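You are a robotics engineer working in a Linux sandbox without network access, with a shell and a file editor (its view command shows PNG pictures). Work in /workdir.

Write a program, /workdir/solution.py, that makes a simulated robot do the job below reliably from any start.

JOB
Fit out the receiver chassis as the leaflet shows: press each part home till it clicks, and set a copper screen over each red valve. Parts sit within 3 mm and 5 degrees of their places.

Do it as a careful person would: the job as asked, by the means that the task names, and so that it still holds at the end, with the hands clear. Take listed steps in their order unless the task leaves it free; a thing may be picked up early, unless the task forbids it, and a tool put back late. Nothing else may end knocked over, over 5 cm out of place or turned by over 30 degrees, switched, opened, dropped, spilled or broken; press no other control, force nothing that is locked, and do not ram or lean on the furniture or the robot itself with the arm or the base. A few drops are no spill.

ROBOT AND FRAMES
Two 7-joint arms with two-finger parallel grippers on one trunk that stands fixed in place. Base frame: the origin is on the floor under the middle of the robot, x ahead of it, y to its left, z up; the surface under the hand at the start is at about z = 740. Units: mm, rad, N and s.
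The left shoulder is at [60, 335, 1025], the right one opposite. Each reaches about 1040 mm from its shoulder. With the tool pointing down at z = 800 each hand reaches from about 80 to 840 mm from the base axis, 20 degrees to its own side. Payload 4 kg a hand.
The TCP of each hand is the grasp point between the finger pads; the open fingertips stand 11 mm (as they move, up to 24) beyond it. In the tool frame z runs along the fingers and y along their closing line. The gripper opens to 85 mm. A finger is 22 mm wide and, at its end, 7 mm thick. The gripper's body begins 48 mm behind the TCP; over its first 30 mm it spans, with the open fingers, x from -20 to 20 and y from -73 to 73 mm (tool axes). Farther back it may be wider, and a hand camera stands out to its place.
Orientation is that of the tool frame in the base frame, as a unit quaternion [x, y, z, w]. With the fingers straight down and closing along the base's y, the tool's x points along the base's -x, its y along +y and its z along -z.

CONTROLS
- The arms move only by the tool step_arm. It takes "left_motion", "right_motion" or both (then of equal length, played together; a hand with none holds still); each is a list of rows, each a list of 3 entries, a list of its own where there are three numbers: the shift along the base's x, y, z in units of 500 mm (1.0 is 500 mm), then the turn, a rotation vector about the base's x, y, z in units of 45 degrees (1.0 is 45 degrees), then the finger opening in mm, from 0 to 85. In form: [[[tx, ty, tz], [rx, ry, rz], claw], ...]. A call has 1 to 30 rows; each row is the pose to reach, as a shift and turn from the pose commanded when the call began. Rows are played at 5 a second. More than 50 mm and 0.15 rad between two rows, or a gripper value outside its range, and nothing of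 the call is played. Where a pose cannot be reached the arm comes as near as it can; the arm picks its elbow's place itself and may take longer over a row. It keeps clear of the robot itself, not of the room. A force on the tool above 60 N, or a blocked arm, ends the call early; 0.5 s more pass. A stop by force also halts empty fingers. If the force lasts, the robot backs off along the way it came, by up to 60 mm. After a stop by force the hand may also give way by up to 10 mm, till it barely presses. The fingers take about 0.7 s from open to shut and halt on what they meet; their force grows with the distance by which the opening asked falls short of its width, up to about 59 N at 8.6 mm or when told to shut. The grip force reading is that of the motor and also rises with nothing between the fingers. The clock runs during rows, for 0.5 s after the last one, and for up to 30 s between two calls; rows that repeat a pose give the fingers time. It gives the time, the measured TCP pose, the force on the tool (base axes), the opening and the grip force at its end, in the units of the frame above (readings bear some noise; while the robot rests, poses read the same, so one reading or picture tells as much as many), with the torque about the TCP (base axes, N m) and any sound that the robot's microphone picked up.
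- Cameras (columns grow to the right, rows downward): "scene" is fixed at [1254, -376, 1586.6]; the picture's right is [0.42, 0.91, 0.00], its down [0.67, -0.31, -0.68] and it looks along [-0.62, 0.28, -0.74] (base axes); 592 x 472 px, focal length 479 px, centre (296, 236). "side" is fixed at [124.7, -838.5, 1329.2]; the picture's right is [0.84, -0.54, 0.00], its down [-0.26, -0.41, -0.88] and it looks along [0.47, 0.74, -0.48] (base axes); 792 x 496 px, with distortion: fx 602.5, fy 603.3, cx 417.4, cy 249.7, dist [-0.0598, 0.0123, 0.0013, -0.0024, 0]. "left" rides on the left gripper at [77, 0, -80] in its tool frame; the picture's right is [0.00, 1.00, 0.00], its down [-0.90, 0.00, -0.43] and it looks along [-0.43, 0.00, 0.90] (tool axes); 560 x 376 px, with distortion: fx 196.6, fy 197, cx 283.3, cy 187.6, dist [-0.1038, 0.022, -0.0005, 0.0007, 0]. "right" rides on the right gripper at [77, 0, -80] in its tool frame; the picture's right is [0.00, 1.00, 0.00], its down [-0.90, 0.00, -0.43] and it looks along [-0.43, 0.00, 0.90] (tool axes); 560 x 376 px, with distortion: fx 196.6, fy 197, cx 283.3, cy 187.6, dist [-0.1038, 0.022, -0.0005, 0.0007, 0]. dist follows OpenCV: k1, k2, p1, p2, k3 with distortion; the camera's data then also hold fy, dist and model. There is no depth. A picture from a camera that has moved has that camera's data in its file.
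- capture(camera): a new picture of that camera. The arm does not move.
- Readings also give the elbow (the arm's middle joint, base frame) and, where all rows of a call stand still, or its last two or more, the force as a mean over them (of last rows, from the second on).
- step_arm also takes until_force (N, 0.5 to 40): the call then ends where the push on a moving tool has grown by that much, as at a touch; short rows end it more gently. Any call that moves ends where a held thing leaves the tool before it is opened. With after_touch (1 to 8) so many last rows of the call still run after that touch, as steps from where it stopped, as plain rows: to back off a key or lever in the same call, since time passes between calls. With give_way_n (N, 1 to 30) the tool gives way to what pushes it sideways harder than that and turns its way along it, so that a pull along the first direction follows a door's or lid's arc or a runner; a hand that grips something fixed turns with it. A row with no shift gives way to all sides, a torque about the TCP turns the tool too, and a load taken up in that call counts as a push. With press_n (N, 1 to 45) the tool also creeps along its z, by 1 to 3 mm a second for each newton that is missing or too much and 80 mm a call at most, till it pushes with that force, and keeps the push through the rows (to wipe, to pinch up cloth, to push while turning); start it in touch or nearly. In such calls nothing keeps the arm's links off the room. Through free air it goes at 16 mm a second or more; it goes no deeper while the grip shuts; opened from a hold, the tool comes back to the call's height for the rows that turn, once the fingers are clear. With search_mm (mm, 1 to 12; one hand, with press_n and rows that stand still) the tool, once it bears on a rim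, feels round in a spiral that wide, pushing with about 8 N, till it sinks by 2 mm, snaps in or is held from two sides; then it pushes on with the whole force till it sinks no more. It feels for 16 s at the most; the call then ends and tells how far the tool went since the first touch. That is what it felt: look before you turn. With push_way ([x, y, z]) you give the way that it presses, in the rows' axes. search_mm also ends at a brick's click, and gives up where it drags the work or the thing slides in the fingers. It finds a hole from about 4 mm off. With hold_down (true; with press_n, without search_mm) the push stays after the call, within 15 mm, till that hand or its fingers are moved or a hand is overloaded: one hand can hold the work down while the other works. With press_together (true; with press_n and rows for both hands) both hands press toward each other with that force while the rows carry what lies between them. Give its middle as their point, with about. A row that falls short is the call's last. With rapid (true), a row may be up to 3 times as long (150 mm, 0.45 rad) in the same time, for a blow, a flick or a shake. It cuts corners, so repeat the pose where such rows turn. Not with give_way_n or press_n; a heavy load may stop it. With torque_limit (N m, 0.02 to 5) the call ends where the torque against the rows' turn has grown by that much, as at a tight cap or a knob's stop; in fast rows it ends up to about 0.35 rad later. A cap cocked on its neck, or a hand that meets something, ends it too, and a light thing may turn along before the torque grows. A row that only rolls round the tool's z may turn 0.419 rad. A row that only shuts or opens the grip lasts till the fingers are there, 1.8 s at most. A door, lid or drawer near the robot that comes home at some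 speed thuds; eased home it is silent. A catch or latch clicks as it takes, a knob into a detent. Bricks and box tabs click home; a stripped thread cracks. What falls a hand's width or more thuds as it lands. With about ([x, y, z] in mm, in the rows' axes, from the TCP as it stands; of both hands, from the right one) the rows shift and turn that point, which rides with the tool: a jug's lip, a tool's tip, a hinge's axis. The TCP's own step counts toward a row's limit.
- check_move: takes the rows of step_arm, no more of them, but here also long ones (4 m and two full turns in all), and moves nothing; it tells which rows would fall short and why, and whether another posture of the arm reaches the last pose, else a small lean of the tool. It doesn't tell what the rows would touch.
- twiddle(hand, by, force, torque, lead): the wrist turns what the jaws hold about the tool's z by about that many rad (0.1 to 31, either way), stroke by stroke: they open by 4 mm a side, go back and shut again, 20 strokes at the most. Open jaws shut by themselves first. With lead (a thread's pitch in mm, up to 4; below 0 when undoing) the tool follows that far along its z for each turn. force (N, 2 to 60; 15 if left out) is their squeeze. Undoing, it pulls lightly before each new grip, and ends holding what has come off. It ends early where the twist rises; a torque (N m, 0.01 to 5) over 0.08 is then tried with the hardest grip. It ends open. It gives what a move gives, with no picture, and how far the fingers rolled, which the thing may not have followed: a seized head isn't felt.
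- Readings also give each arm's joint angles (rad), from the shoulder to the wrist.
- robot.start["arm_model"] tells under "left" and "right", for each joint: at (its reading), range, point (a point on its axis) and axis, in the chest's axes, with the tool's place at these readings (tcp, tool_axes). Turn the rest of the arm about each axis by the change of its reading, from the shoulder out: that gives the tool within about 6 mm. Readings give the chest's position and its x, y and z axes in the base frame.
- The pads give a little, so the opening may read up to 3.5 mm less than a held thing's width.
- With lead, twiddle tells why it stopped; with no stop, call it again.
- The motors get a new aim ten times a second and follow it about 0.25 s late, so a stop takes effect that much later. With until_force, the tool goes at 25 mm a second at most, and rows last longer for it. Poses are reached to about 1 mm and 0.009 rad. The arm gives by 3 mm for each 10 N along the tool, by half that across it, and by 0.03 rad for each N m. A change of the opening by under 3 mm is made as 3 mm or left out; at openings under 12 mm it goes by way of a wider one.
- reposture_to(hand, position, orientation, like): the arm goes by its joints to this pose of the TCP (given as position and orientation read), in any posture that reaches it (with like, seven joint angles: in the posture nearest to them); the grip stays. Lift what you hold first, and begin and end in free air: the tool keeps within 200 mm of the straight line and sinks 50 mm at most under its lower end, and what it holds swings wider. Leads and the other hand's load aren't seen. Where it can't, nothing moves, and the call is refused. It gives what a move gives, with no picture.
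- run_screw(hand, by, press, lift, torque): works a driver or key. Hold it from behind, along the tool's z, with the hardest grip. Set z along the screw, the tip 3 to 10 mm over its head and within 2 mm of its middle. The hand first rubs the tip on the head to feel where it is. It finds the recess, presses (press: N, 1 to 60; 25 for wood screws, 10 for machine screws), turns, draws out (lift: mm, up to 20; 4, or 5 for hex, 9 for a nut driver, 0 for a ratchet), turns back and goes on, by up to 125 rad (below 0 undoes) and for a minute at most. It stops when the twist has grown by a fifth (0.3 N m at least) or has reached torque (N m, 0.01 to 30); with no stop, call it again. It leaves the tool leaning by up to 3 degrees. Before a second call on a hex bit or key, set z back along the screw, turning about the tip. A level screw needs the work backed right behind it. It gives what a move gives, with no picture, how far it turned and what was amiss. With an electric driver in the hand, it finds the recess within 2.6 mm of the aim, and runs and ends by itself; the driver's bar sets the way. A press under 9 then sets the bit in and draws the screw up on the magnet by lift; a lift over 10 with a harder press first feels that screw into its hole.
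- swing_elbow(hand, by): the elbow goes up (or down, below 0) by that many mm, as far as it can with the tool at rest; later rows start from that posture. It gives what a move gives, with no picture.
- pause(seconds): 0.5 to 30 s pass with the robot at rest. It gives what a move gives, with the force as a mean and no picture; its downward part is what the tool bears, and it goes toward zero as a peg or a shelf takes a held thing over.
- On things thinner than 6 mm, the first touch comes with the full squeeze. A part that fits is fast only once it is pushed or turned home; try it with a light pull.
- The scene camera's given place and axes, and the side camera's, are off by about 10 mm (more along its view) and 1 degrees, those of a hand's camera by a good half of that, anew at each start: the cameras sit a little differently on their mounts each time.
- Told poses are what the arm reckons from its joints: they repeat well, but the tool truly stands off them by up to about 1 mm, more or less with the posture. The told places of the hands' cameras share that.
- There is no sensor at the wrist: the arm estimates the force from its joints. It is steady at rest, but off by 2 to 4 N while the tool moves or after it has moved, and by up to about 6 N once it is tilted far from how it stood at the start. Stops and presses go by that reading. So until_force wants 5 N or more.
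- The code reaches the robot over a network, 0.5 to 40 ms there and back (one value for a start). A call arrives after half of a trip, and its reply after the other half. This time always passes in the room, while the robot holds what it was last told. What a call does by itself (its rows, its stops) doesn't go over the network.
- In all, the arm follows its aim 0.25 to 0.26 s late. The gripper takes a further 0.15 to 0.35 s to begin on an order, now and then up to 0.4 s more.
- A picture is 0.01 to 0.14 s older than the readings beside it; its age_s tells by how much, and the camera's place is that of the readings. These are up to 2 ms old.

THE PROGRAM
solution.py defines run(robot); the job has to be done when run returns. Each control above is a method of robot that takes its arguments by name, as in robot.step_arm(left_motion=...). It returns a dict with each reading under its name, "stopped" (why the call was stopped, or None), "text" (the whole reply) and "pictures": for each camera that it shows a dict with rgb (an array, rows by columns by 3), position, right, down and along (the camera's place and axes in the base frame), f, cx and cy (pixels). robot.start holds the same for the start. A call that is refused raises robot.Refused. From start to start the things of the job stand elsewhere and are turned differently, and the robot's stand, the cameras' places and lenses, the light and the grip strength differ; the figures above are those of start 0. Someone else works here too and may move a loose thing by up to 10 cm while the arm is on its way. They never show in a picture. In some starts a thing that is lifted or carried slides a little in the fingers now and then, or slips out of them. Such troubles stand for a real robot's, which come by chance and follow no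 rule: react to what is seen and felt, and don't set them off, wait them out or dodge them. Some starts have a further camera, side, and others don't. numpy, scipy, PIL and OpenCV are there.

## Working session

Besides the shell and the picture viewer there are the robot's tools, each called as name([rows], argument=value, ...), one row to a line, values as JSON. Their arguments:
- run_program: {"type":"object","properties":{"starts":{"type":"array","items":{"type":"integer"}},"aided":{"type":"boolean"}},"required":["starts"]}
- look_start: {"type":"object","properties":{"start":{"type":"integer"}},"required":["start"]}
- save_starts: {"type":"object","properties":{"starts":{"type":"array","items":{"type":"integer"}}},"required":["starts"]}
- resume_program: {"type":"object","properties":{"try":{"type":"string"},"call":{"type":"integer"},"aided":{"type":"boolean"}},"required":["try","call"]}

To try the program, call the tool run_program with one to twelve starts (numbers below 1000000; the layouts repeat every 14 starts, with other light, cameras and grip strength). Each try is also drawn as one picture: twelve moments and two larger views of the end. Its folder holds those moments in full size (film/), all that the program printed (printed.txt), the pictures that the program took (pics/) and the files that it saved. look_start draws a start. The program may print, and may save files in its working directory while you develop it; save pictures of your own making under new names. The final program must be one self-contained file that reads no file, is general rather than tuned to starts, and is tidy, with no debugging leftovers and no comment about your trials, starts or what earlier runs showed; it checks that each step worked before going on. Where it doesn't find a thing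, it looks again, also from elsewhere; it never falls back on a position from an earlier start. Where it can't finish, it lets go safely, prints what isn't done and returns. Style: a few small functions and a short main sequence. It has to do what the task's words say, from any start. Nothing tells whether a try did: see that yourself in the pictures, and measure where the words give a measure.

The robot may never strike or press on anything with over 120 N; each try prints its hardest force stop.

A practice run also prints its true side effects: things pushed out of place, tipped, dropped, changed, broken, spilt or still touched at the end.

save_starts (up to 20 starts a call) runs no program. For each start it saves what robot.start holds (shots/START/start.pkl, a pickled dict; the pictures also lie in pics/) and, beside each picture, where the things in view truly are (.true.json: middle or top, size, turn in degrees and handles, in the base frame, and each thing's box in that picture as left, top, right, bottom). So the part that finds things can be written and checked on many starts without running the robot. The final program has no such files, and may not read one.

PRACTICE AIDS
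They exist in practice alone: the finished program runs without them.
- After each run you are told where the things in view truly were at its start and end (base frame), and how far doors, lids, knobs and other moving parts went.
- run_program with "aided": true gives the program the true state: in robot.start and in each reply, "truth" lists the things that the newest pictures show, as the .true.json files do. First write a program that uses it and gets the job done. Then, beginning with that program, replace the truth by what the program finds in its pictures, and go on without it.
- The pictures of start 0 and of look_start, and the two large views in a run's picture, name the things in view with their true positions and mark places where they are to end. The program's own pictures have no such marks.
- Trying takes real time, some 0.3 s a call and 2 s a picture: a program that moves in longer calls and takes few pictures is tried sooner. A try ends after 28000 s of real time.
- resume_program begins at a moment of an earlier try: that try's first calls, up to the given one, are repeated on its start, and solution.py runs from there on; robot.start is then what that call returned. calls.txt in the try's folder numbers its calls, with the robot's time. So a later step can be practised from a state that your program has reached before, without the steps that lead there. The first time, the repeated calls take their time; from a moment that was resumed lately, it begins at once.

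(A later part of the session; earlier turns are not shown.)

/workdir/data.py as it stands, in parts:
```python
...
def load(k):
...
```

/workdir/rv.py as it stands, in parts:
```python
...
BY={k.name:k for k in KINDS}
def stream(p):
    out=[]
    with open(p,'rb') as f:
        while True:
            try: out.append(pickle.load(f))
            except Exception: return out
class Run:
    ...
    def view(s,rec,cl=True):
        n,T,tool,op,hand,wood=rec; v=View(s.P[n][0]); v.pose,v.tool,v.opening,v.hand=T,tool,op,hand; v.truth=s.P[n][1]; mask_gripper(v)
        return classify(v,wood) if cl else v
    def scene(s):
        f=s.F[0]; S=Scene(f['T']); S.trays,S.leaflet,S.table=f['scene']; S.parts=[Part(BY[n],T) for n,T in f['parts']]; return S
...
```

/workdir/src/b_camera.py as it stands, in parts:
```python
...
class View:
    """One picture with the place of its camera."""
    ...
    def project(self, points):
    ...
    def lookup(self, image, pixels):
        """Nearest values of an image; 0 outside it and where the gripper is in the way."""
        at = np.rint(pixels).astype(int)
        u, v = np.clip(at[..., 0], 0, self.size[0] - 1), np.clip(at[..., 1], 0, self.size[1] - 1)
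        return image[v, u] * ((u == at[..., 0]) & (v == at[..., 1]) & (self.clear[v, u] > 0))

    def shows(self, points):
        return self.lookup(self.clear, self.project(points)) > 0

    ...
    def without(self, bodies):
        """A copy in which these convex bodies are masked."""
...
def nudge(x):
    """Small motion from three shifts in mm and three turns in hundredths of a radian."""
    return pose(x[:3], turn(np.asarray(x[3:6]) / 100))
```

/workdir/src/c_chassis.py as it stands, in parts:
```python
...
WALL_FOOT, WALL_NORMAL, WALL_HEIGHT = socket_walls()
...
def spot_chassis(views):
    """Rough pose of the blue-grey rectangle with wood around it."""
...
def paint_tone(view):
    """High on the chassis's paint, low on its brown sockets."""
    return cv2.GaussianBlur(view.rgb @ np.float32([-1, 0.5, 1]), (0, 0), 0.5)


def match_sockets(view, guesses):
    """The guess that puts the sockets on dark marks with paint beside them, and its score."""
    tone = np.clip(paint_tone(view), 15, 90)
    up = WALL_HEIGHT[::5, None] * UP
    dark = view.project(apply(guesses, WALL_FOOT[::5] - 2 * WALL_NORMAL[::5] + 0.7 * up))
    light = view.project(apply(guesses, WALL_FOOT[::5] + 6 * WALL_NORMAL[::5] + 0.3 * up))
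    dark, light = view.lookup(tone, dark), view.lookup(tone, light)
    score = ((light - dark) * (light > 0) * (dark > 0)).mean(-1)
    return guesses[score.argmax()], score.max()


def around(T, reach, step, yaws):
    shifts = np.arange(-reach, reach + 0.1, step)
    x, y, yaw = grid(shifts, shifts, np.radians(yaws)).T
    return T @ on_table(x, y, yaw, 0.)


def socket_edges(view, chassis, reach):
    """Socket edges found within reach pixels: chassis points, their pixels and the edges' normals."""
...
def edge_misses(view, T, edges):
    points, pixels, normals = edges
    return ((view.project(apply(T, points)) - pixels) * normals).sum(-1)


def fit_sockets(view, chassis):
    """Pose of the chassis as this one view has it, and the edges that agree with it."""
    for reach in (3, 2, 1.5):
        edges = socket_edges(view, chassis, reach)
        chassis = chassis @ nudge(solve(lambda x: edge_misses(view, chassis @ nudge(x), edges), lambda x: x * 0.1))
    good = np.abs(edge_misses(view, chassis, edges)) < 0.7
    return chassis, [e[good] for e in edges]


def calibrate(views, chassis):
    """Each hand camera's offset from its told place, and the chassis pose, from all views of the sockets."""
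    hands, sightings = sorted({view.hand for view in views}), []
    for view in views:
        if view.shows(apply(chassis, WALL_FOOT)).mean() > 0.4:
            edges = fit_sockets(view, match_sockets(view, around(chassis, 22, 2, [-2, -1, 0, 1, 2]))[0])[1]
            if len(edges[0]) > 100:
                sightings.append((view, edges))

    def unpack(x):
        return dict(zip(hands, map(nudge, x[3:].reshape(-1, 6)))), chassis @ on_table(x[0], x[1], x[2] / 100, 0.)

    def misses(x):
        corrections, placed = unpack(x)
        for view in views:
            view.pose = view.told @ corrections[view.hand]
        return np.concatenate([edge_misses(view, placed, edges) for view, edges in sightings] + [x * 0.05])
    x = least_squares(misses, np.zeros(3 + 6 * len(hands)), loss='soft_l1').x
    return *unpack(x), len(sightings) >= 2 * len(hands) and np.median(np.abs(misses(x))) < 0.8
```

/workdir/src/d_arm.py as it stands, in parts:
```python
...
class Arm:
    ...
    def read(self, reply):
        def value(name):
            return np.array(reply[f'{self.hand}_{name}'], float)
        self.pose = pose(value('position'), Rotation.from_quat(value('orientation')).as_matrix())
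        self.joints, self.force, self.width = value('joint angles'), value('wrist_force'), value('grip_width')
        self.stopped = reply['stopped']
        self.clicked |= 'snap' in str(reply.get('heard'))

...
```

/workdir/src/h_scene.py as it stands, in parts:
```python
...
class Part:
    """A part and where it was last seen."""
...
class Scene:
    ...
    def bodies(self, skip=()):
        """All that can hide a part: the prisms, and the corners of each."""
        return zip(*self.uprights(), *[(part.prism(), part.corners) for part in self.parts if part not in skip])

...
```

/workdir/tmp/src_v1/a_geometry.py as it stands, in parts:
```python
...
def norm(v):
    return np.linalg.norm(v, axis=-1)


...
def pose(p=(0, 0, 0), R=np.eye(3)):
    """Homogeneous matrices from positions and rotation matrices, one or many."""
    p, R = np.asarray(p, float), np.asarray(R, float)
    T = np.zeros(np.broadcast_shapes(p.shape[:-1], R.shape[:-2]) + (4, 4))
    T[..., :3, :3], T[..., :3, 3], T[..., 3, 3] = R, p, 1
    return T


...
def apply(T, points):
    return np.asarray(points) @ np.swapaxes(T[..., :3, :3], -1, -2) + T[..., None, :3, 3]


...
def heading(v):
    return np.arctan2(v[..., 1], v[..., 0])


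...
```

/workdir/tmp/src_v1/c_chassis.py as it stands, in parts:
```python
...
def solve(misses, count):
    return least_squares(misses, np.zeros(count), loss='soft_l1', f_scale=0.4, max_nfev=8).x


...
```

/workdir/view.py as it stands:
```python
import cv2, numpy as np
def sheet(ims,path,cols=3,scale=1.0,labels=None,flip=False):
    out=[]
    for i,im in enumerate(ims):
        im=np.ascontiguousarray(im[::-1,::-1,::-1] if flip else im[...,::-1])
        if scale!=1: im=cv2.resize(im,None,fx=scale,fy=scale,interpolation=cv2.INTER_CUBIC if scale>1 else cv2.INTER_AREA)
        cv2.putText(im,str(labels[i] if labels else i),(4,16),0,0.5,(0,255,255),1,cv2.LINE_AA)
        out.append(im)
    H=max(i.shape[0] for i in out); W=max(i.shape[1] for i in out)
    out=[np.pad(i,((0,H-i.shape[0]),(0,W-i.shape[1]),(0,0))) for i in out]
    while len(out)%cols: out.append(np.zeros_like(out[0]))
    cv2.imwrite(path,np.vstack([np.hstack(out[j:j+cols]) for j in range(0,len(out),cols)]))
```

View /workdir/tmp/a.png

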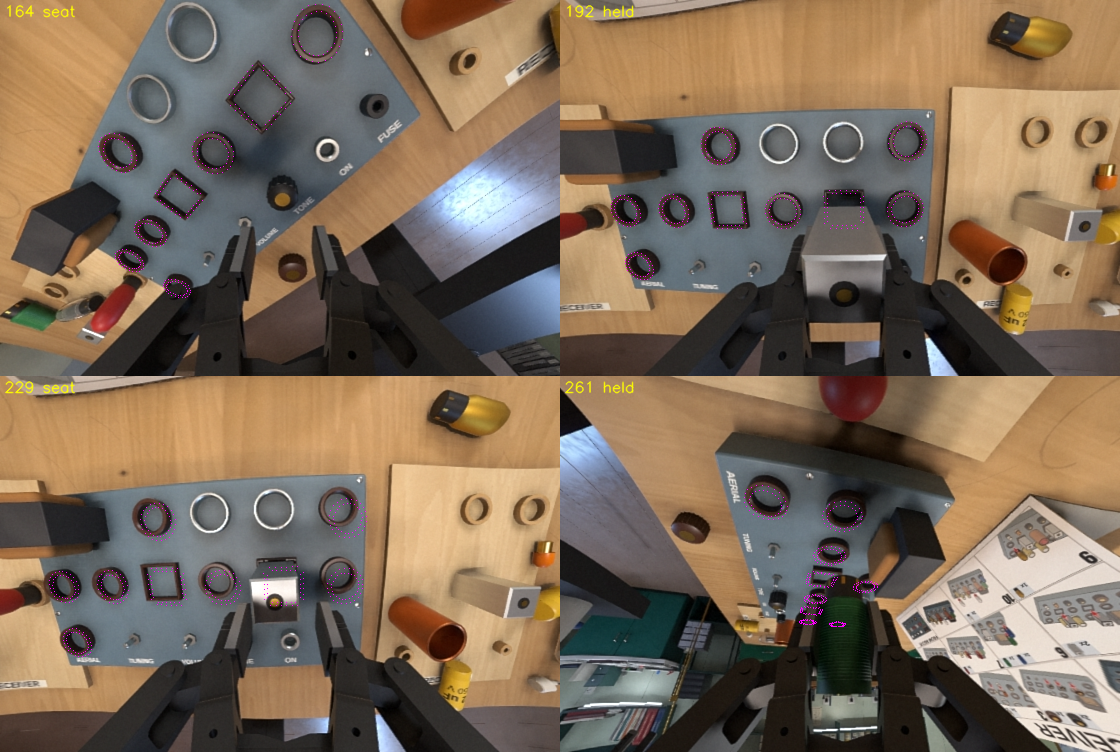

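```bash
cd /workdir; for d in runs/009*; do echo $d; awk '/^[0-9]+#[0-9]+ [a-z]/ && !/HEARD|STOP|REFUSED|SHORT|everywhere/ {on=($0 ~ /square can/)} on' $d/log.txt | grep -v "close\|width\|held\|press 14\|press 24 None" | cut -c1-130; done; grep -c pop runs/009*/log.txt; for d in runs/007*; do echo $d; grep -i "snap\|pop" $d/printed.txt | cut -c1-160 | head -8; done
```

```text
runs/009_start0
777#424 square can right fit [ 626.1 -374.1  783. ] axis [-0. -0. 10.] angle 0.00 [-0.   0.  58.7] 0.00
783#429   MISHAP the part is not where it was
812#448 everywhere; missing ['square can']
846#465 everywhere; missing []
846#465 square can right fit [ 626.1 -374.3  783.2] axis [ 0. -0. 10.] angle 0.00 [-0.   0.  58.7] 0.00
881#481   down None [0.5 1.  5.7] [0.2 0.8 2.2]
899#483   search None [-0.3  4.3  5.7] [-4.1 -6.4  9. ] None
904#486   press 34 None [0.2 3.5 5.1] [-11.5 -11.9  33.8]
906#487   press 45 None [1.1 3.4 3.9] [-12.7 -14.5  43.7]
907#488   eased [1.1 3.4 3.8] [-12.6 -14.4  43.9]
912#492   seat [ 0.1 -0.1 -7.3] tilt [-0.4  7.4] 0.14 1
912#492 square can left fit [626.4 275.4 783. ] axis [ 0.  0. 10.] angle -30.00 [-9.4  0.  55.6] 0.57
946#511   down None [ 0.5 -1.2  7.6] [ 2.4 -3.3 -2. ]
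965#513   search None [ 2.7 -1.1  5. ] [-12.7  -2.    9.8] None
970#516   press 34 snap [ 1.3 -0.4  2.8] [-23.2   9.6  34. ]
971#517   eased [ 1.3 -0.4  2.8] [-23.3   8.7  32.8]
976#519 HEARD pop
982#524   seat [-0.   1.2 -0. ] tilt [ 0.9 -2. ] 0.62 2
runs/009_start1
660#343 square can right fit [ 612.2 -211.9  782.9] axis [ 0.  0. 10.] angle 15.00 [-3.6  0.  57.9] 0.07
686#359   down None [ 1.1 -0.4  8.2] [2.5 0.2 2.6]
704#361   search None [1.4 0.8 7.7] [ 1.2 -6.   9.8] None
707#363   press 24 snap [2.2 0.5 6.4] [-1.9 -9.4 21.8]
708#364   eased [2.2 0.5 6.4] [-2.  -9.5 21.8]
716#370   seat [-0.1  3.3  2.6] tilt [ 0.2 -2.6] 0.78 2
716#370 square can left fit [626.7 424.4 782.5] axis [ 0. -0. 10.] angle 0.00 [ 2.5  0.  53.7] 0.30
738#381   MISHAP the part is not where it was
758#397 everywhere; missing ['lamp']
790#414 everywhere; missing ['lamp']
812#425 everywhere; missing ['lamp']
835#437 everywhere; missing ['lamp']
835#437 square can left fit [626.7 424.5 782.3] axis [ 0.  0. 10.] angle 0.00 [ 2.5  0.  58.7] 0.30
855#445   MISHAP the part is not where it was
875#461 everywhere; missing ['lamp']
906#478 everywhere; missing ['lamp']
929#489 everywhere; missing ['lamp']
952#501 everywhere; missing ['lamp']
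952#501 square can left fit [626.5 424.7 782.6] axis [ 0. -0. 10.] angle 0.00 [-0.   0.  43.7] 0.30
990#520   down None [ 0.1 -0.3 15.5] [-2.   1.5  1.6]
998#522   search None [ 6.7 -0.5  9. ] [-1.1  1.   0.7] stopped in row 5 (left hand): it sank and bears again, or is
1003#525   press 34 None [ 7.2 -0.6  8.7] [-12.4   8.7  34.1]
1005#526   press 45 snap [ 6.7 -0.4  7.4] [-18.1  11.3  44.3]
1006#527   eased [ 6.7 -0.4  7.3] [-18.4  11.6  44.2]
1015#534   seat [-0.1  3.4  1.5] tilt [-0.1 -3.2] 0.72 2
runs/009_start105
1079#584 square can left fit [627.9 274.  783.2] axis [-0.   0.1 10. ] angle 0.00 [-2.5  0.  63.7] 0.00
1109#601   down None [ 1.4 -0.1  7.9] [1.9 0.7 1. ]
1127#603   search None [2.  2.5 7.9] [ -3.5 -12.5   7.9] None
1131#605   press 24 snap [3.3 1.2 6.4] [ -3.9 -13.3  22.4]
1132#606   eased [3.2 1.2 6.3] [ -4.5 -12.1  24.2]
1136#608 HEARD pop
1141#613   seat [-0.2  1.1  2.6] tilt [-1.4  0.2] 0.28 2
1141#613 square can right fit [ 627.5 -375.9  783.5] axis [ 0. -0. 10.] angle 0.00 [ 2.5  0.  43.7] 0.30
1176#631   down None [-0.4  0.1  8.3] [-0.8  1.4  0.6]
1180#633   search None [-1.2 -0.2  3.6] [-0.5  1.3  0.9] stopped in row 5 (right hand): it sank and bears again, or i
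1183#635   press 24 snap [-0.8  0.1  2.3] [-7.2 -1.9 23.1]
1184#636   eased [-0.8  0.1  2.3] [-7.3 -1.8 23.1]
1194#643   seat [-0.4  0.   3. ] tilt [ 0.4 -0.2] 0.81 2
runs/009_start0/log.txt:1
runs/009_start1/log.txt:0
runs/009_start105/log.txt:1
runs/007_start0
search(0, 0) 4.4s [  0.2  -0.3 855.8] F [-0.1, 0.0, 0.7] snap stopped in row 5 (left hand): it sank and bears again, or is held from two sides; the commanded po
    ['the left tool went since the first touch: [0.5, 0.3, -6.8]', 'heard: snap', 'stopped in row 5 (left hand): it sank and bears again, or is held from two si
runs/007_start14
search(2, 3) 4.2s [  0.4   0.5 855.9] F [0.0, -0.5, 0.7] snap stopped in row 5 (left hand): it sank and bears again, or is held from two sides; the commanded po
    ['the left tool went since the first touch: [0.1, -0.4, -7.4]', 'heard: snap', 'stopped in row 5 (left hand): it sank and bears again, or is held from two s
runs/007_start28
runs/007_start42
runs/007_start56
search(0, 0) 5.0s [  0.3   0.7 855.9] F [0.6, 0.4, 0.8] snap stopped in row 5 (left hand): it sank and bears again, or is held from two sides; the commanded pos
    ['the left tool went since the first touch: [0.2, 0.0, -6.9]', 'heard: snap', 'stopped in row 5 (left hand): it sank and bears again, or is held from two si
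runs/007_start70
search(0, 0) 4.4s [  0.1   0.1 856.4] F [-0.7, 3.1, 0.5] snap stopped in row 5 (left hand): it sank and bears again, or is held from two sides; the commanded po
    ['the left tool went since the first touch: [0.6, -0.6, -5.8]', 'heard: snap', 'stopped in row 5 (left hand): it sank and bears again, or is held from two s
runs/007_start84
search(2, -3) 6.7s [  0.1   1.3 839.6] F [1.2, 0.4, 2.5] snap stopped in row 5 (left hand): it sank and bears again, or is held from two sides; the commanded po
    ['the left tool went since the first touch: [-1.4, 4.0, -8.3]', 'heard: snap', 'stopped in row 5 (left hand): it sank and bears again, or is held from two s
runs/007_start98
```

```bash
cd /workdir; export OMP_NUM_THREADS=1; python - <<'E'
from rv import *
for name in ('009_start0','009_start1','009_start105','011_start113','011_start115'):
    R=Run(name); print(name); last=None
    for n,(p,tr) in enumerate(R.P):
        c=[(tuple(t['centre']),t['tilt'],t['yaw']) for t in tr or [] if t['name']=='square filter can' and t['centre'][2]>800]
        if c and c!=last: print('  ',n,c); last=c
print([t for t in R.P[0][1] if 'can' in t['name']])
E
```

```text
009_start0
   123 [((626.0, -375.0, 843.0), 0, -92.0)]
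   124 [((643.0, -21.0, 877.0), 0, -90.0)]
   125 [((645.0, -17.0, 808.0), 90, -170.0)]
   128 [((628.0, 275.0, 885.0), 0, -90.0), ((645.0, -17.0, 808.0), 90, -170.0)]
   129 [((641.0, -138.0, 895.0), 1, -90.0), ((645.0, -17.0, 808.0), 90, -170.0)]
   130 [((642.0, -140.0, 819.0), 0, -90.0), ((645.0, -17.0, 808.0), 90, -171.0)]
   131 [((642.0, -140.0, 819.0), 0, -90.0), ((645.0, -17.0, 808.0), 90, -174.0)]
   136 [((642.0, -140.0, 819.0), 0, -90.0), ((645.0, -17.0, 808.0), 90, -167.0)]
   142 [((642.0, -140.0, 819.0), 0, -90.0), ((645.0, -17.0, 808.0), 90, -165.0)]
   148 [((642.0, -140.0, 819.0), 0, -90.0), ((644.0, -21.0, 808.0), 90, -167.0)]
   154 [((642.0, -140.0, 819.0), 0, -90.0), ((644.0, -21.0, 808.0), 90, -165.0)]
   160 [((642.0, -140.0, 819.0), 0, -90.0), ((644.0, -21.0, 808.0), 90, -164.0)]
   172 [((642.0, -140.0, 819.0), 0, -90.0), ((644.0, -21.0, 808.0), 90, -166.0)]
   194 [((642.0, -140.0, 819.0), 0, -90.0), ((644.0, -21.0, 808.0), 90, -169.0)]
   209 [((642.0, -140.0, 819.0), 0, -91.0), ((644.0, -21.0, 808.0), 90, -174.0)]
009_start1
   86 [((613.0, -212.0, 842.0), 0, -92.0)]
   87 [((642.0, 130.0, 877.0), 1, -180.0)]
   88 [((642.0, 130.0, 818.0), 0, 180.0)]
   140 [((627.0, 425.0, 886.0), 0, -92.0), ((642.0, 130.0, 818.0), 0, 180.0)]
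   141 [((642.0, 10.0, 898.0), 0, 179.0), ((642.0, 130.0, 818.0), 0, 180.0)]
   142 [((642.0, 10.0, 818.0), 0, 180.0), ((642.0, 130.0, 818.0), 0, -180.0)]
   148 [((642.0, 10.0, 818.0), 0, 180.0), ((642.0, 130.0, 818.0), 0, 180.0)]
009_start105
   184 [((626.0, 276.0, 885.0), 0, -90.0)]
   185 [((644.0, -19.0, 877.0), 0, -180.0)]
   186 [((642.0, -15.0, 821.0), 12, 179.0)]
   190 [((642.0, -15.0, 821.0), 12, 179.0), ((628.0, -375.0, 843.0), 0, -90.0)]
   191 [((642.0, -15.0, 821.0), 12, 179.0), ((644.0, -140.0, 893.0), 1, 0.0)]
   192 [((641.0, -15.0, 821.0), 11, 179.0), ((642.0, -140.0, 818.0), 0, 0.0)]
   198 [((642.0, -20.0, 819.0), 0, 179.0), ((642.0, -140.0, 818.0), 0, 0.0)]
011_start113
   46 [((643.0, 130.0, 877.0), 0, -179.0)]
   47 [((642.0, 130.0, 819.0), 0, -180.0)]
   52 [((646.0, 133.0, 886.0), 1, -90.0), ((642.0, 130.0, 818.0), 0, -180.0)]
   53 [((642.0, 130.0, 818.0), 0, -180.0)]
   58 [((645.0, 130.0, 886.0), 0, -90.0), ((642.0, 130.0, 818.0), 0, -180.0)]
   59 [((642.0, 130.0, 818.0), 0, -180.0)]
   64 [((646.0, 130.0, 886.0), 0, -90.0), ((642.0, 130.0, 818.0), 0, -180.0)]
   65 [((642.0, 130.0, 818.0), 0, -180.0)]
   70 [((645.0, 130.0, 886.0), 0, -90.0), ((642.0, 130.0, 818.0), 0, -180.0)]
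   71 [((642.0, 130.0, 818.0), 0, -180.0)]
011_start115
   21 [((695.0, -90.0, 878.0), 0, 0.0)]
   22 [((700.0, -84.0, 819.0), 0, 2.0)]
[{'name': 'square filter can', 'centre': [670.0, 324.0, 782.0], 'size': [32.0, 32.0, 68.0], 'yaw': -89.0, 'tilt': 0, 'foot_top_z': [748.0, 816.0]}, {'name': 'square filter can', 'centre': [677.0, -325.0, 782.0], 'size': [32.0, 32.0, 68.0], 'yaw': -90.0, 'tilt': 0, 'foot_top_z': [748.0, 816.0]}]
```

```bash
cd /workdir; export OMP_NUM_THREADS=1; python - <<'E'
from rv import *
for name in ('009_start0','009_start1','009_start105'):
    R=Run(name); seen={}
    for p,tr in R.P:
        for t in tr or []:
            c=t['centre']
            if c[2]>795 and c[2]<835: seen[t['name'],round(c[0]/30),round(c[1]/30)]=(t['tilt'],c[2])
    print(name,[(k[0][:9],*v) for k,v in seen.items()])
P=stream('runs/011_start114/pics.pkl'); ims=[P[0][0]['rgb'],P[1][0]['rgb']]; lab=['114','114']
R=Run('011_start113')
for f in R.F:
    if f['tag']=='again': print(f['t'],f['kind'],[v[0] for v in f['views']])
    if f['tag']=='close' and 770<f['t']<790: ims.append(R.view(f['views'][-1],False).rgb); lab.append('leaning')
for n in (21,32,48): ims.append(R.P[n][0]['rgb']); lab.append(str(n))
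sheet(ims,'tmp/a.png',3,labels=lab)
E
```

```text
009_start0 [('large kno', 0, 811.0), ('large kno', 43, 806.0), ('small kno', 0, 812.0), ('small kno', 90, 798.0), ('small kno', 0, 819.0), ('small kno', 0, 798.0), ('smoothing', 90, 819.0), ('smoothing', 0, 815.0), ('smoothing', 90, 815.0), ('smoothing', 0, 815.0), ('square fi', 90, 808.0), ('square fi', 0, 819.0), ('blue coil', 90, 823.0), ('blue coil', 0, 818.0), ('green coi', 0, 818.0), ('red valve', 1, 826.0), ('square fi', 90, 808.0), ('red valve', 90, 824.0), ('red valve', 6, 829.0), ('copper sc', 0, 821.0), ('copper sc', 2, 822.0), ('gold valv', 90, 820.0), ('gold valv', 5, 824.0), ('clear val', 90, 823.0), ('clear val', 1, 830.0), ('clear val', 90, 816.0), ('clear val', 3, 831.0)]
009_start1 [('large kno', 0, 819.0), ('large kno', 44, 806.0), ('small kno', 0, 811.0), ('small kno', 90, 798.0), ('small kno', 34, 817.0), ('small kno', 0, 798.0), ('smoothing', 90, 815.0), ('smoothing', 0, 815.0), ('smoothing', 90, 823.0), ('smoothing', 0, 815.0), ('square fi', 0, 818.0), ('square fi', 0, 818.0), ('blue coil', 90, 822.0), ('blue coil', 0, 818.0), ('green coi', 90, 815.0), ('green coi', 0, 818.0), ('red valve', 2, 827.0), ('red valve', 90, 815.0), ('red valve', 1, 826.0), ('large kno', 44, 806.0), ('copper sc', 0, 821.0), ('gold valv', 90, 823.0), ('clear val', 90, 816.0), ('clear val', 9, 831.0), ('clear val', 90, 816.0), ('clear val', 7, 831.0), ('clear val', 8, 831.0)]
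009_start105 [('large kno', 0, 812.0), ('large kno', 42, 806.0), ('small kno', 0, 812.0), ('small kno', 90, 798.0), ('small kno', 0, 811.0), ('small kno', 90, 798.0), ('large kno', 90, 805.0), ('smoothing', 90, 815.0), ('smoothing', 0, 815.0), ('smoothing', 90, 820.0), ('smoothing', 0, 815.0), ('square fi', 11, 821.0), ('square fi', 0, 818.0), ('blue coil', 90, 814.0), ('blue coil', 0, 818.0), ('square fi', 0, 819.0), ('green coi', 90, 815.0), ('green coi', 0, 818.0), ('red valve', 2, 827.0), ('red valve', 90, 816.0), ('red valve', 3, 827.0), ('copper sc', 90, 820.0), ('copper sc', 90, 821.0), ('copper sc', 180, 821.0), ('copper sc', 90, 821.0), ('copper sc', 180, 821.0), ('gold valv', 90, 823.0), ('gold valv', 0, 823.0), ('clear val', 89, 824.0), ('clear val', 8, 831.0), ('clear val', 90, 820.0), ('clear val', 0, 830.0)]
191.1 square can [18, 19, 20]
385.7 square can [37, 38, 39]
516.6 capacitor [47, 48, 49]
581.3 square can [53, 54, 55]
633.6 square can [59, 60, 61]
682.5 square can [65, 66, 67]
734.0 square can [71, 72, 73]
764.9 square can [76, 77, 78]
794.4 square can [81, 82, 83]
```

View /workdir/tmp/a.png

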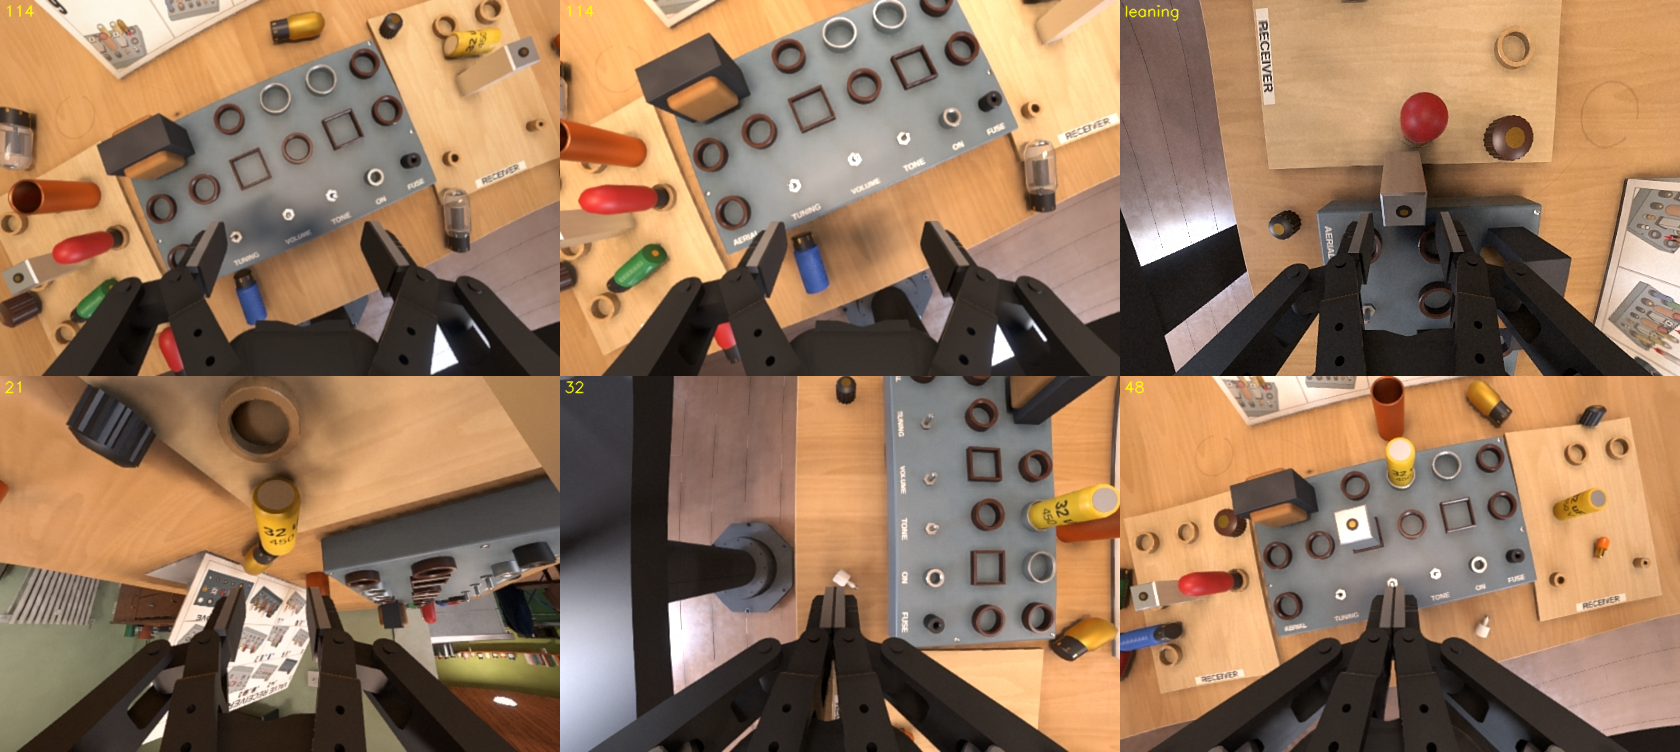

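```bash
cd /workdir; export OMP_NUM_THREADS=1 OPENBLAS_NUM_THREADS=1; python - <<'E'
def sub(f,a,b):
    s=open('src/'+f).read(); assert s.count(a)>=1,(f,a); open('src/'+f,'w').write(s.replace(a,b))
sub('c_chassis.py','''def match_sockets(view, guesses):
    """The guess that puts the sockets on dark marks with paint beside them, and its score."""
    tone = np.clip(paint_tone(view), 15, 90)
    up = WALL_HEIGHT[::5, None] * UP
    dark = view.project(apply(guesses, WALL_FOOT[::5] - 2 * WALL_NORMAL[::5] + 0.7 * up))
    light = view.project(apply(guesses, WALL_FOOT[::5] + 6 * WALL_NORMAL[::5] + 0.3 * up))
    dark, light = view.lookup(tone, dark), view.lookup(tone, light)
    score = ((light - dark) * (light > 0) * (dark > 0)).mean(-1)
    return guesses[score.argmax()], score.max()
''','''def match_sockets(views, guesses):
    """The guess that puts the sockets on dark marks with paint beside them, and its score."""
    up, score = WALL_HEIGHT[::5, None] * UP, np.zeros(len(guesses))
    marks = WALL_FOOT[::5] - 2 * WALL_NORMAL[::5] + 0.7 * up, WALL_FOOT[::5] + 6 * WALL_NORMAL[::5] + 0.3 * up
    for view in views:
        tone = np.clip(paint_tone(view), 15, 90)
        for k in range(0, len(guesses), 1000):
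            dark, light = (view.lookup(tone, view.project(apply(guesses[k:k + 1000], points))) for points in marks)
            score[k:k + 1000] += ((light - dark) * (light > 0) * (dark > 0)).mean(-1)
    return guesses[score.argmax()], score.max()
''')
sub('c_chassis.py','''def fit_sockets(view, chassis):
    """Pose of the chassis as this one view has it, and the edges that agree with it."""
    for reach in (3, 2, 1.5):
        edges = socket_edges(view, chassis, reach)
        chassis = chassis @ nudge(solve(lambda x: edge_misses(view, chassis @ nudge(x), edges), lambda x: x * 0.1))
    good = np.abs(edge_misses(view, chassis, edges)) < 0.7
    return chassis, [e[good] for e in edges]
''','''def agreeing_edges(view, chassis):
    edges = socket_edges(view, chassis, 1.5)
    good = np.abs(edge_misses(view, chassis, edges)) < 0.7
    return [e[good] for e in edges]


def fit_sockets(views, rough, stiffness=0.1):
    """Pose of the chassis as these views have it; a high stiffness keeps it level on the table."""
    chassis = match_sockets(views, around(rough, 22, 2, np.arange(-4, 4.1)))[0]
    for reach in (3, 2, 1.5):
        sightings = [(view, socket_edges(view, chassis, reach)) for view in views]
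        chassis = chassis @ nudge(solve(lambda x: np.concatenate([edge_misses(view, chassis @ nudge(x), edges) for view, edges in sightings]),
                                        lambda x: x * [0.1, 0.1, stiffness, stiffness, stiffness, 0.1]))
    return chassis
''')
sub('c_chassis.py','''fit_sockets(view, match_sockets(view, around(chassis, 22, 2, [-2, -1, 0, 1, 2]))[0])[1]''','''agreeing_edges(view, fit_sockets([view], chassis))''')
E
cat > t23.py <<'E'
from rv import *
import time
P=stream('runs/011_start114/pics.pkl'); v=View(P[0][0]); st=[View(p) for p in pickle.load(open('shots/2/start.pkl','rb'))['pictures'].values()] if 0 else []
r=spot_chassis([v]); print(r[:3,3],np.degrees(heading(r[:3,0])))
for c in ([640,-42,784],):
    print([ (m[0][:3,3],np.degrees(heading(m[0][:3,0])),m[1]) for m in [match_sockets([v],around(pose(c),42,3,np.arange(-9,10,1.5)))]])
for name in ('011_start112','011_start113','011_start115','009_start0','009_start1','009_start105'):
    R=Run(name); S=R.scene(); S.parts=[]; print(name)
    for f in R.F:
        if f['tag']=='seat':
            S.parts.append(Part(BY[f['kind']],f['seat'])); v=R.view(f['views'][0],False).without(list(S.bodies())[1][1:]); t0=time.time()
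            T=fit_sockets([v],S.chassis,1000); d=norm(apply(T,WALL_FOOT)-apply(S.chassis,WALL_FOOT))
            print(f"  {f['t']:.0f} {f['kind']:14s} shift mean {d.mean():.1f} max {d.max():.1f}",len(agreeing_edges(v,S.chassis)[0]),len(agreeing_edges(v,T)[0]),v.shows(apply(S.chassis,WALL_FOOT)).sum(),f'{time.time()-t0:.1f}s')
E
python t23.py
```

```text
[610.7 -78.2 784. ] 21.0
[(array([640., -57., 784.]), np.float64(0.0), np.float64(27.288837432861328))]
011_start112
  160 large knob     shift mean 1.7 max 1.9 128 272 318 0.2s
  206 small knob     shift mean 3.5 max 3.8 31 216 269 0.2s
  320 fuse           shift mean 1.7 max 2.1 130 255 364 0.2s
  440 lamp           shift mean 6.9 max 10.2 34 63 155 0.3s
011_start113
  437 capacitor      shift mean 0.4 max 0.4 254 276 295 0.2s
  843 red valve      shift mean 0.4 max 0.4 239 260 320 0.2s
  887 copper screen  shift mean 0.7 max 0.7 107 133 166 0.2s
011_start115
  164 small knob     shift mean 0.4 max 0.4 291 310 339 0.2s
  229 square can     shift mean 8.8 max 13.9 22 368 391 0.2s
  289 green coil     shift mean 9.1 max 14.5 20 132 198 0.2s
009_start0
  157 large knob     shift mean 0.8 max 0.9 158 242 263 0.1s
  205 small knob     shift mean 0.2 max 0.4 187 195 257 0.2s
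  254 small knob     shift mean 3.0 max 3.1 11 161 231 0.2s
  311 fuse           shift mean 1.8 max 2.3 65 195 364 0.2s
  558 lamp           shift mean 1.5 max 2.0 98 148 260 0.2s
  627 capacitor      shift mean 2.1 max 3.2 14 129 196 0.2s
  777 capacitor      shift mean 1.6 max 1.8 166 276 335 0.2s
  912 square can     shift mean 26.1 max 26.9 22 6 121 0.2s
  982 square can     shift mean 2.8 max 2.9 7 61 91 0.2s
  1029 blue coil      shift mean 3.4 max 3.7 11 91 141 0.2s
  1090 green coil     shift mean 1.7 max 2.2 63 104 140 0.2s
  1150 red valve      shift mean 1.9 max 2.0 23 83 98 0.2s
  1213 red valve      shift mean 4.0 max 4.5 7 29 71 0.2s
  1272 copper screen  shift mean 2.0 max 2.0 29 78 81 0.2s
  1317 copper screen  shift mean 3.0 max 4.6 73 105 110 0.2s
  1383 gold valve     shift mean 32.5 max 41.2 2 7 33 0.2s
  1574 clear valve    shift mean 29.1 max 38.8 19 8 35 0.2s
  1723 clear valve    shift mean 25.8 max 25.9 3 11 11 0.2s
009_start1
  157 large knob     shift mean 0.3 max 0.6 206 231 271 0.2s
  201 small knob     shift mean 0.8 max 0.9 197 314 380 0.2s
  265 small knob     shift mean 3.4 max 6.2 35 32 180 0.2s
  330 fuse           shift mean 1.8 max 2.8 77 104 237 0.2s
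  603 capacitor      shift mean 1.2 max 1.2 64 160 331 0.2s
  660 capacitor      shift mean 23.7 max 27.1 62 25 337 0.2s
  716 square can     shift mean 0.5 max 0.6 264 296 335 0.2s
  1015 square can     shift mean 0.3 max 0.5 272 277 327 0.2s
  1090 blue coil      shift mean 0.6 max 1.1 40 56 82 0.2s
  1161 green coil     shift mean 26.4 max 32.2 16 20 52 0.2s
  1220 red valve      shift mean 0.4 max 0.7 91 89 117 0.2s
  1305 red valve      shift mean 1.0 max 1.1 68 101 137 0.2s
  1349 copper screen  shift mean 0.4 max 0.7 52 51 60 0.2s
  2595 clear valve    shift mean 0.9 max 1.1 35 56 77 0.2s
  2806 clear valve    shift mean 27.7 max 38.1 6 3 43 0.2s
009_start105
  152 large knob     shift mean 0.2 max 0.3 206 215 263 0.2s
  190 small knob     shift mean 0.5 max 0.5 205 234 360 0.2s
  243 small knob     shift mean 1.1 max 1.5 82 153 202 0.2s
  429 fuse           shift mean 0.9 max 1.1 65 91 130 0.2s
  1008 capacitor      shift mean 1.3 max 1.4 101 252 342 0.2s
  1079 capacitor      shift mean 1.7 max 1.7 28 107 256 0.2s
  1141 square can     shift mean 0.7 max 0.8 258 297 352 0.2s
  1194 square can     shift mean 0.9 max 1.0 187 256 304 0.2s
  1256 blue coil      shift mean 19.7 max 28.5 28 15 131 0.2s
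  1311 green coil     shift mean 1.3 max 1.3 41 68 92 0.2s
  1374 red valve      shift mean 0.1 max 0.2 156 154 173 0.2s
  1546 red valve      shift mean 1.9 max 2.2 29 70 147 0.2s
  1800 copper screen  shift mean 24.3 max 29.9 12 8 37 0.2s
  1857 copper screen  shift mean 1.3 max 1.4 20 68 108 0.2s
  2009 gold valve     shift mean 8.8 max 16.7 4 11 77 0.2s
  2093 clear valve    shift mean 3.9 max 7.6 40 45 76 0.2s
  2168 clear valve    shift mean 32.0 max 36.5 36 5 44 0.2s
```

```bash
cd /workdir; export OMP_NUM_THREADS=1 OPENBLAS_NUM_THREADS=1; cat > t24.py <<'E'
from rv import *
for name in sys.argv[1:]:
    R=Run(name); S=R.scene(); print(name,S.chassis[:3,3],np.degrees(heading(S.chassis[:3,0])))
    for h,c in R.F[0]['cor'].items(): print('  cor',h,c[:3,3],np.degrees(Rotation.from_matrix(c[:3,:3]).as_rotvec()))
    done=set()
    for f in R.F:
        if name=='011_start115' and f['t']>200: break
        for r in f['views']:
            if r[0] in done: continue
            done.add(r[0]); v=R.view(r,False)
            if v.shows(apply(S.chassis,WALL_FOOT)).mean()<0.4: continue
            T=fit_sockets([v],S.chassis); n=len(agreeing_edges(v,T)[0])
            if n<170: continue
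            E=S.chassis@inv(T)   # told -> true correction in the world
            tool=E@v.tool; D=inv(v.pose)@E@v.pose
            print(f"  {f['t']:4.0f} {f['tag']:6s}{v.hand:6s}{n:4d} eye",v.eye.round(0),'toolz',v.tool[:3,2]*10,'chassis off',(T[:3,3]-S.chassis[:3,3]),'cam err',D[:3,3],np.degrees(Rotation.from_matrix(D[:3,:3]).as_rotvec()).round(2).tolist(),'tcp',tool[:3,3]-v.tool[:3,3])
E
python t24.py 011_start112 011_start115 | sed 's/  */ /g'
```

```text
011_start112 [641.8 -50.4 784. ] -0.01147877829173574
 cor left [-5. 2.1 1.8] [0.3 0. 0.8]
 cor right [ 2.3 -0.7 -3.7] [-0.2 -0.4 -0.1]
 84 scene right 354 eye [ 638. -54. 1018.] toolz [ 1. 4.1 -9. ] chassis off [-0. 0.1 -0. ] cam err [-1.2 0.7 0. ] [0.16, 0.3, 0.04] tcp [-0.7 -0.2 -0.1]
 84 scene right 398 eye [620. 19. 988.] toolz [ 4. -1.7 -9. ] chassis off [ 0.1 -0.3 0.5] cam err [-0.7 0.3 0.6] [0.01, 0.14, -0.06] tcp [-0.1 0.5 -0.6]
 84 scene right 388 eye [622. -52. 983.] toolz [ 3.7 2.3 -9. ] chassis off [ 0.1 -0.4 -0. ] cam err [-0.9 0.3 0. ] [0.11, 0.15, -0.09] tcp [-0.4 0.4 -0.1]
 84 scene right 281 eye [ 624. -139. 987.] toolz [-0.3 4.3 -9. ] chassis off [-0.6 0.3 -1. ] cam err [-1.1 0.9 -0.5] [0.16, 0.5, -0.02] tcp [-0.1 -0.6 0.4]
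 84 scene right 318 eye [ 734. -302. 1008.] toolz [ 2.6 3.4 -9. ] chassis off [-0.1 -0.1 0.1] cam err [-1.1 -0.1 -1. ] [0.07, 0.32, -0.07] tcp [-0.2 0.5 0.9]
 84 scene left 414 eye [ 618. -116. 982.] toolz [ 4.1 1.2 -9. ] chassis off [ 0.2 -0.1 0.2] cam err [-0.7 -1.3 -0.2] [-0.42, 0.13, 0.08] tcp [0.3 0.6 0.5]
 84 scene left 320 eye [622. -45. 978.] toolz [ 3.4 -2.7 -9. ] chassis off [ 0.8 -0.1 -0.5] cam err [-0.2 -0.3 -0.6] [-0.27, 0.17, 0.18] tcp [-0.2 0.1 0.8]
 84 scene left 302 eye [627. 42. 982.] toolz [-0.9 -4.2 -9. ] chassis off [-0.3 0.8 -0.4] cam err [ 0.1 -1.9 -0.8] [-0.34, -0.15, -0.01] tcp [-0.1 -1.3 1. ]
 84 scene left 251 eye [ 735. 204. 1002.] toolz [ 2.1 -3.8 -9. ] chassis off [-0.6 -0.2 -0.2] cam err [-0.7 -1.7 -1.4] [-0.36, -0.04, 0.05] tcp [ 1.2 -0.6 1.6]
 140 held left 268 eye [568. -22. 972.] toolz [-0.7 -2.5 -9.6] chassis off [ 0. 1.7 -0.8] cam err [-0.2 -3. -1.2] [-0.45, -0.07, 0.0] tcp [-0.3 -2.4 1.1]
 160 seat left 287 eye [567. -20. 972.] toolz [-0.7 -2.5 -9.7] chassis off [ 0. 1.7 -0.5] cam err [-0.2 -3.1 -1. ] [-0.47, -0.07, 0.0] tcp [-0.3 -2.4 0.8]
 182 held left 232 eye [484. -21. 935.] toolz [ 2.5 -0.7 -9.7] chassis off [ 2.7 2.7 -0.8] cam err [-3.6 -2.7 -1.6] [-0.45, 0.07, 0.13] tcp [-3.5 -2.7 0.2]
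 206 seat left 262 eye [486. -21. 934.] toolz [ 2.5 -0.6 -9.7] chassis off [2.5 1.9 0.1] cam err [-2.3 -2.9 -1. ] [-0.35, -0.05, -0.0] tcp [-3.1 -1.7 -0.5]
 267 again right 383 eye [535. -66. 999.] toolz [ 0.8 4.2 -9. ] chassis off [ 0.3 -0. -1.1] cam err [-1.3 0.4 -0.5] [0.1, 0.27, 0.0] tcp [-0.8 -0.1 0.4]
 267 again right 353 eye [444. -66. 999.] toolz [ 0.4 4.3 -9. ] chassis off [ 0.3 0.2 -1.4] cam err [-1.1 0.4 -0.6] [0.02, 0.21, -0.03] tcp [-0.7 -0.3 0.6]
 267 again right 268 eye [477. 19. 998.] toolz [-0. 4.3 -9. ] chassis off [ 0.9 -0.7 -1. ] cam err [-1.6 -0.8 -0.5] [-0.03, 0.19, -0.02] tcp [-1.2 0.7 0.5]
 286 close right 321 eye [443. 1. 934.] toolz [ 6.5 -5.7 -5. ] chassis off [-0. 0.3 0.6] cam err [-1.1 -0.1 0.1] [-0.07, 0.33, 0.03] tcp [ 0.3 0.4 -0.1]
 286 close right 262 eye [414. 27. 897.] toolz [ 6.5 -5.7 -5. ] chassis off [ 0.5 -0.2 1. ] cam err [-0.9 0.6 -0.1] [-0.08, 0.29, -0.01] tcp [-0.4 0.7 -0.3]
 304 held right 278 eye [ 636. -309. 916.] toolz [-2.6 4.3 -8.6] chassis off [-1.4 -0.3 -0.3] cam err [-1.9 -1. -0.7] [-0.15, 0.11, -0.14] tcp [ 1.9 -0.1 -0.1]
 320 seat right 283 eye [ 635. -308. 918.] toolz [-2.5 4.3 -8.7] chassis off [-1.6 0.7 -0.6] cam err [-1.4 -0.5 -1.7] [-0.0, 0.07, -0.08] tcp [ 1.9 -0.8 0.5]
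011_start115 [691.9 -0.4 784. ] -0.018533054899775865
 cor left [ 0.9 -6.1 0.6] [ 0.2 -0.2 1. ]
 cor right [-5.2 -1.5 -3.9] [-0.4 -0.1 -0.1]
 84 scene left 377 eye [ 677. -2. 1013.] toolz [ 0.9 -4.2 -9. ] chassis off [0.1 0.1 0.1] cam err [-0.2 -0.4 0.1] [-0.09, 0.08, 0.03] tcp [ 0.1 -0.2 -0. ]
 84 scene left 417 eye [679. -61. 983.] toolz [ 4. 1.6 -9. ] chassis off [ 0. -0.1 -0.1] cam err [-0.1 -0.1 -0.1] [-0.04, -0.01, 0.0] tcp [0. 0.1 0.2]
 84 scene left 366 eye [676. 3. 979.] toolz [ 3.6 -2.3 -9. ] chassis off [ 0.2 -0.1 0. ] cam err [0. 0. 0.] [-0.05, -0.01, 0.01] tcp [-0.1 0.1 0. ]
 84 scene left 332 eye [667. 92. 984.] toolz [-0.4 -4.3 -9. ] chassis off [-0.1 0.2 0.2] cam err [ 0. -0.4 0.2] [-0.04, -0.02, -0.02] tcp [-0. -0.3 -0.1]
 84 scene left 268 eye [ 777. 254. 1003.] toolz [ 2.4 -3.6 -9. ] chassis off [-0. 0. -0.1] cam err [-0.2 -0.8 -0.5] [-0.16, 0.01, 0.05] tcp [ 0.5 -0.3 0.6]
 84 scene right 401 eye [672. 82. 988.] toolz [ 4. -1.6 -9. ] chassis off [-0.2 -0.3 0.1] cam err [-0.4 0. 0.2] [0.02, 0.02, -0.04] tcp [ 0.1 0.3 -0.2]
 84 scene right 374 eye [669. 12. 983.] toolz [ 3.6 2.4 -9. ] chassis off [ 0. 0.4 -0.1] cam err [ 0.4 0.2 -0.1] [-0.01, -0.05, 0.04] tcp [ 0. -0.4 0.1]
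 84 scene right 295 eye [667. -83. 988.] toolz [-0.5 4.3 -9. ] chassis off [ 0.1 0.1 -0.6] cam err [-0.1 0.7 -0.4] [0.15, 0.01, -0.04] tcp [-0.1 -0.4 0.3]
 84 scene right 312 eye [ 784. -236. 1008.] toolz [ 2.3 3.6 -9. ] chassis off [-0.4 0.6 -0.6] cam err [ 0.6 -0.1 -0.9] [-0.07, 0.04, -0.03] tcp [ 0.6 -0.3 1. ]
 142 held left 325 eye [ 681. -103. 954.] toolz [ 0. -0. -10.] chassis off [-0.4 -0.1 -0.1] cam err [ 0. -0.5 -0. ] [-0.06, -0.12, -0.06] tcp [ 0.3 -0.1 -0.1]
 164 seat left 324 eye [ 681. -104. 954.] toolz [ -0. -0. -10.] chassis off [-0.3 0.3 -0.2] cam err [ 0.4 -0.6 -0.2] [-0.05, -0.13, -0.09] tcp [ 0.2 -0.5 0. ]
 192 held left 376 eye [748. -91. 977.] toolz [ 2.6 0. -9.7] chassis off [-0.2 -0.2 0. ] cam err [ 0. -0.4 0.1] [-0.05, -0.06, -0.01] tcp [ 0.3 0.1 -0.1]
```

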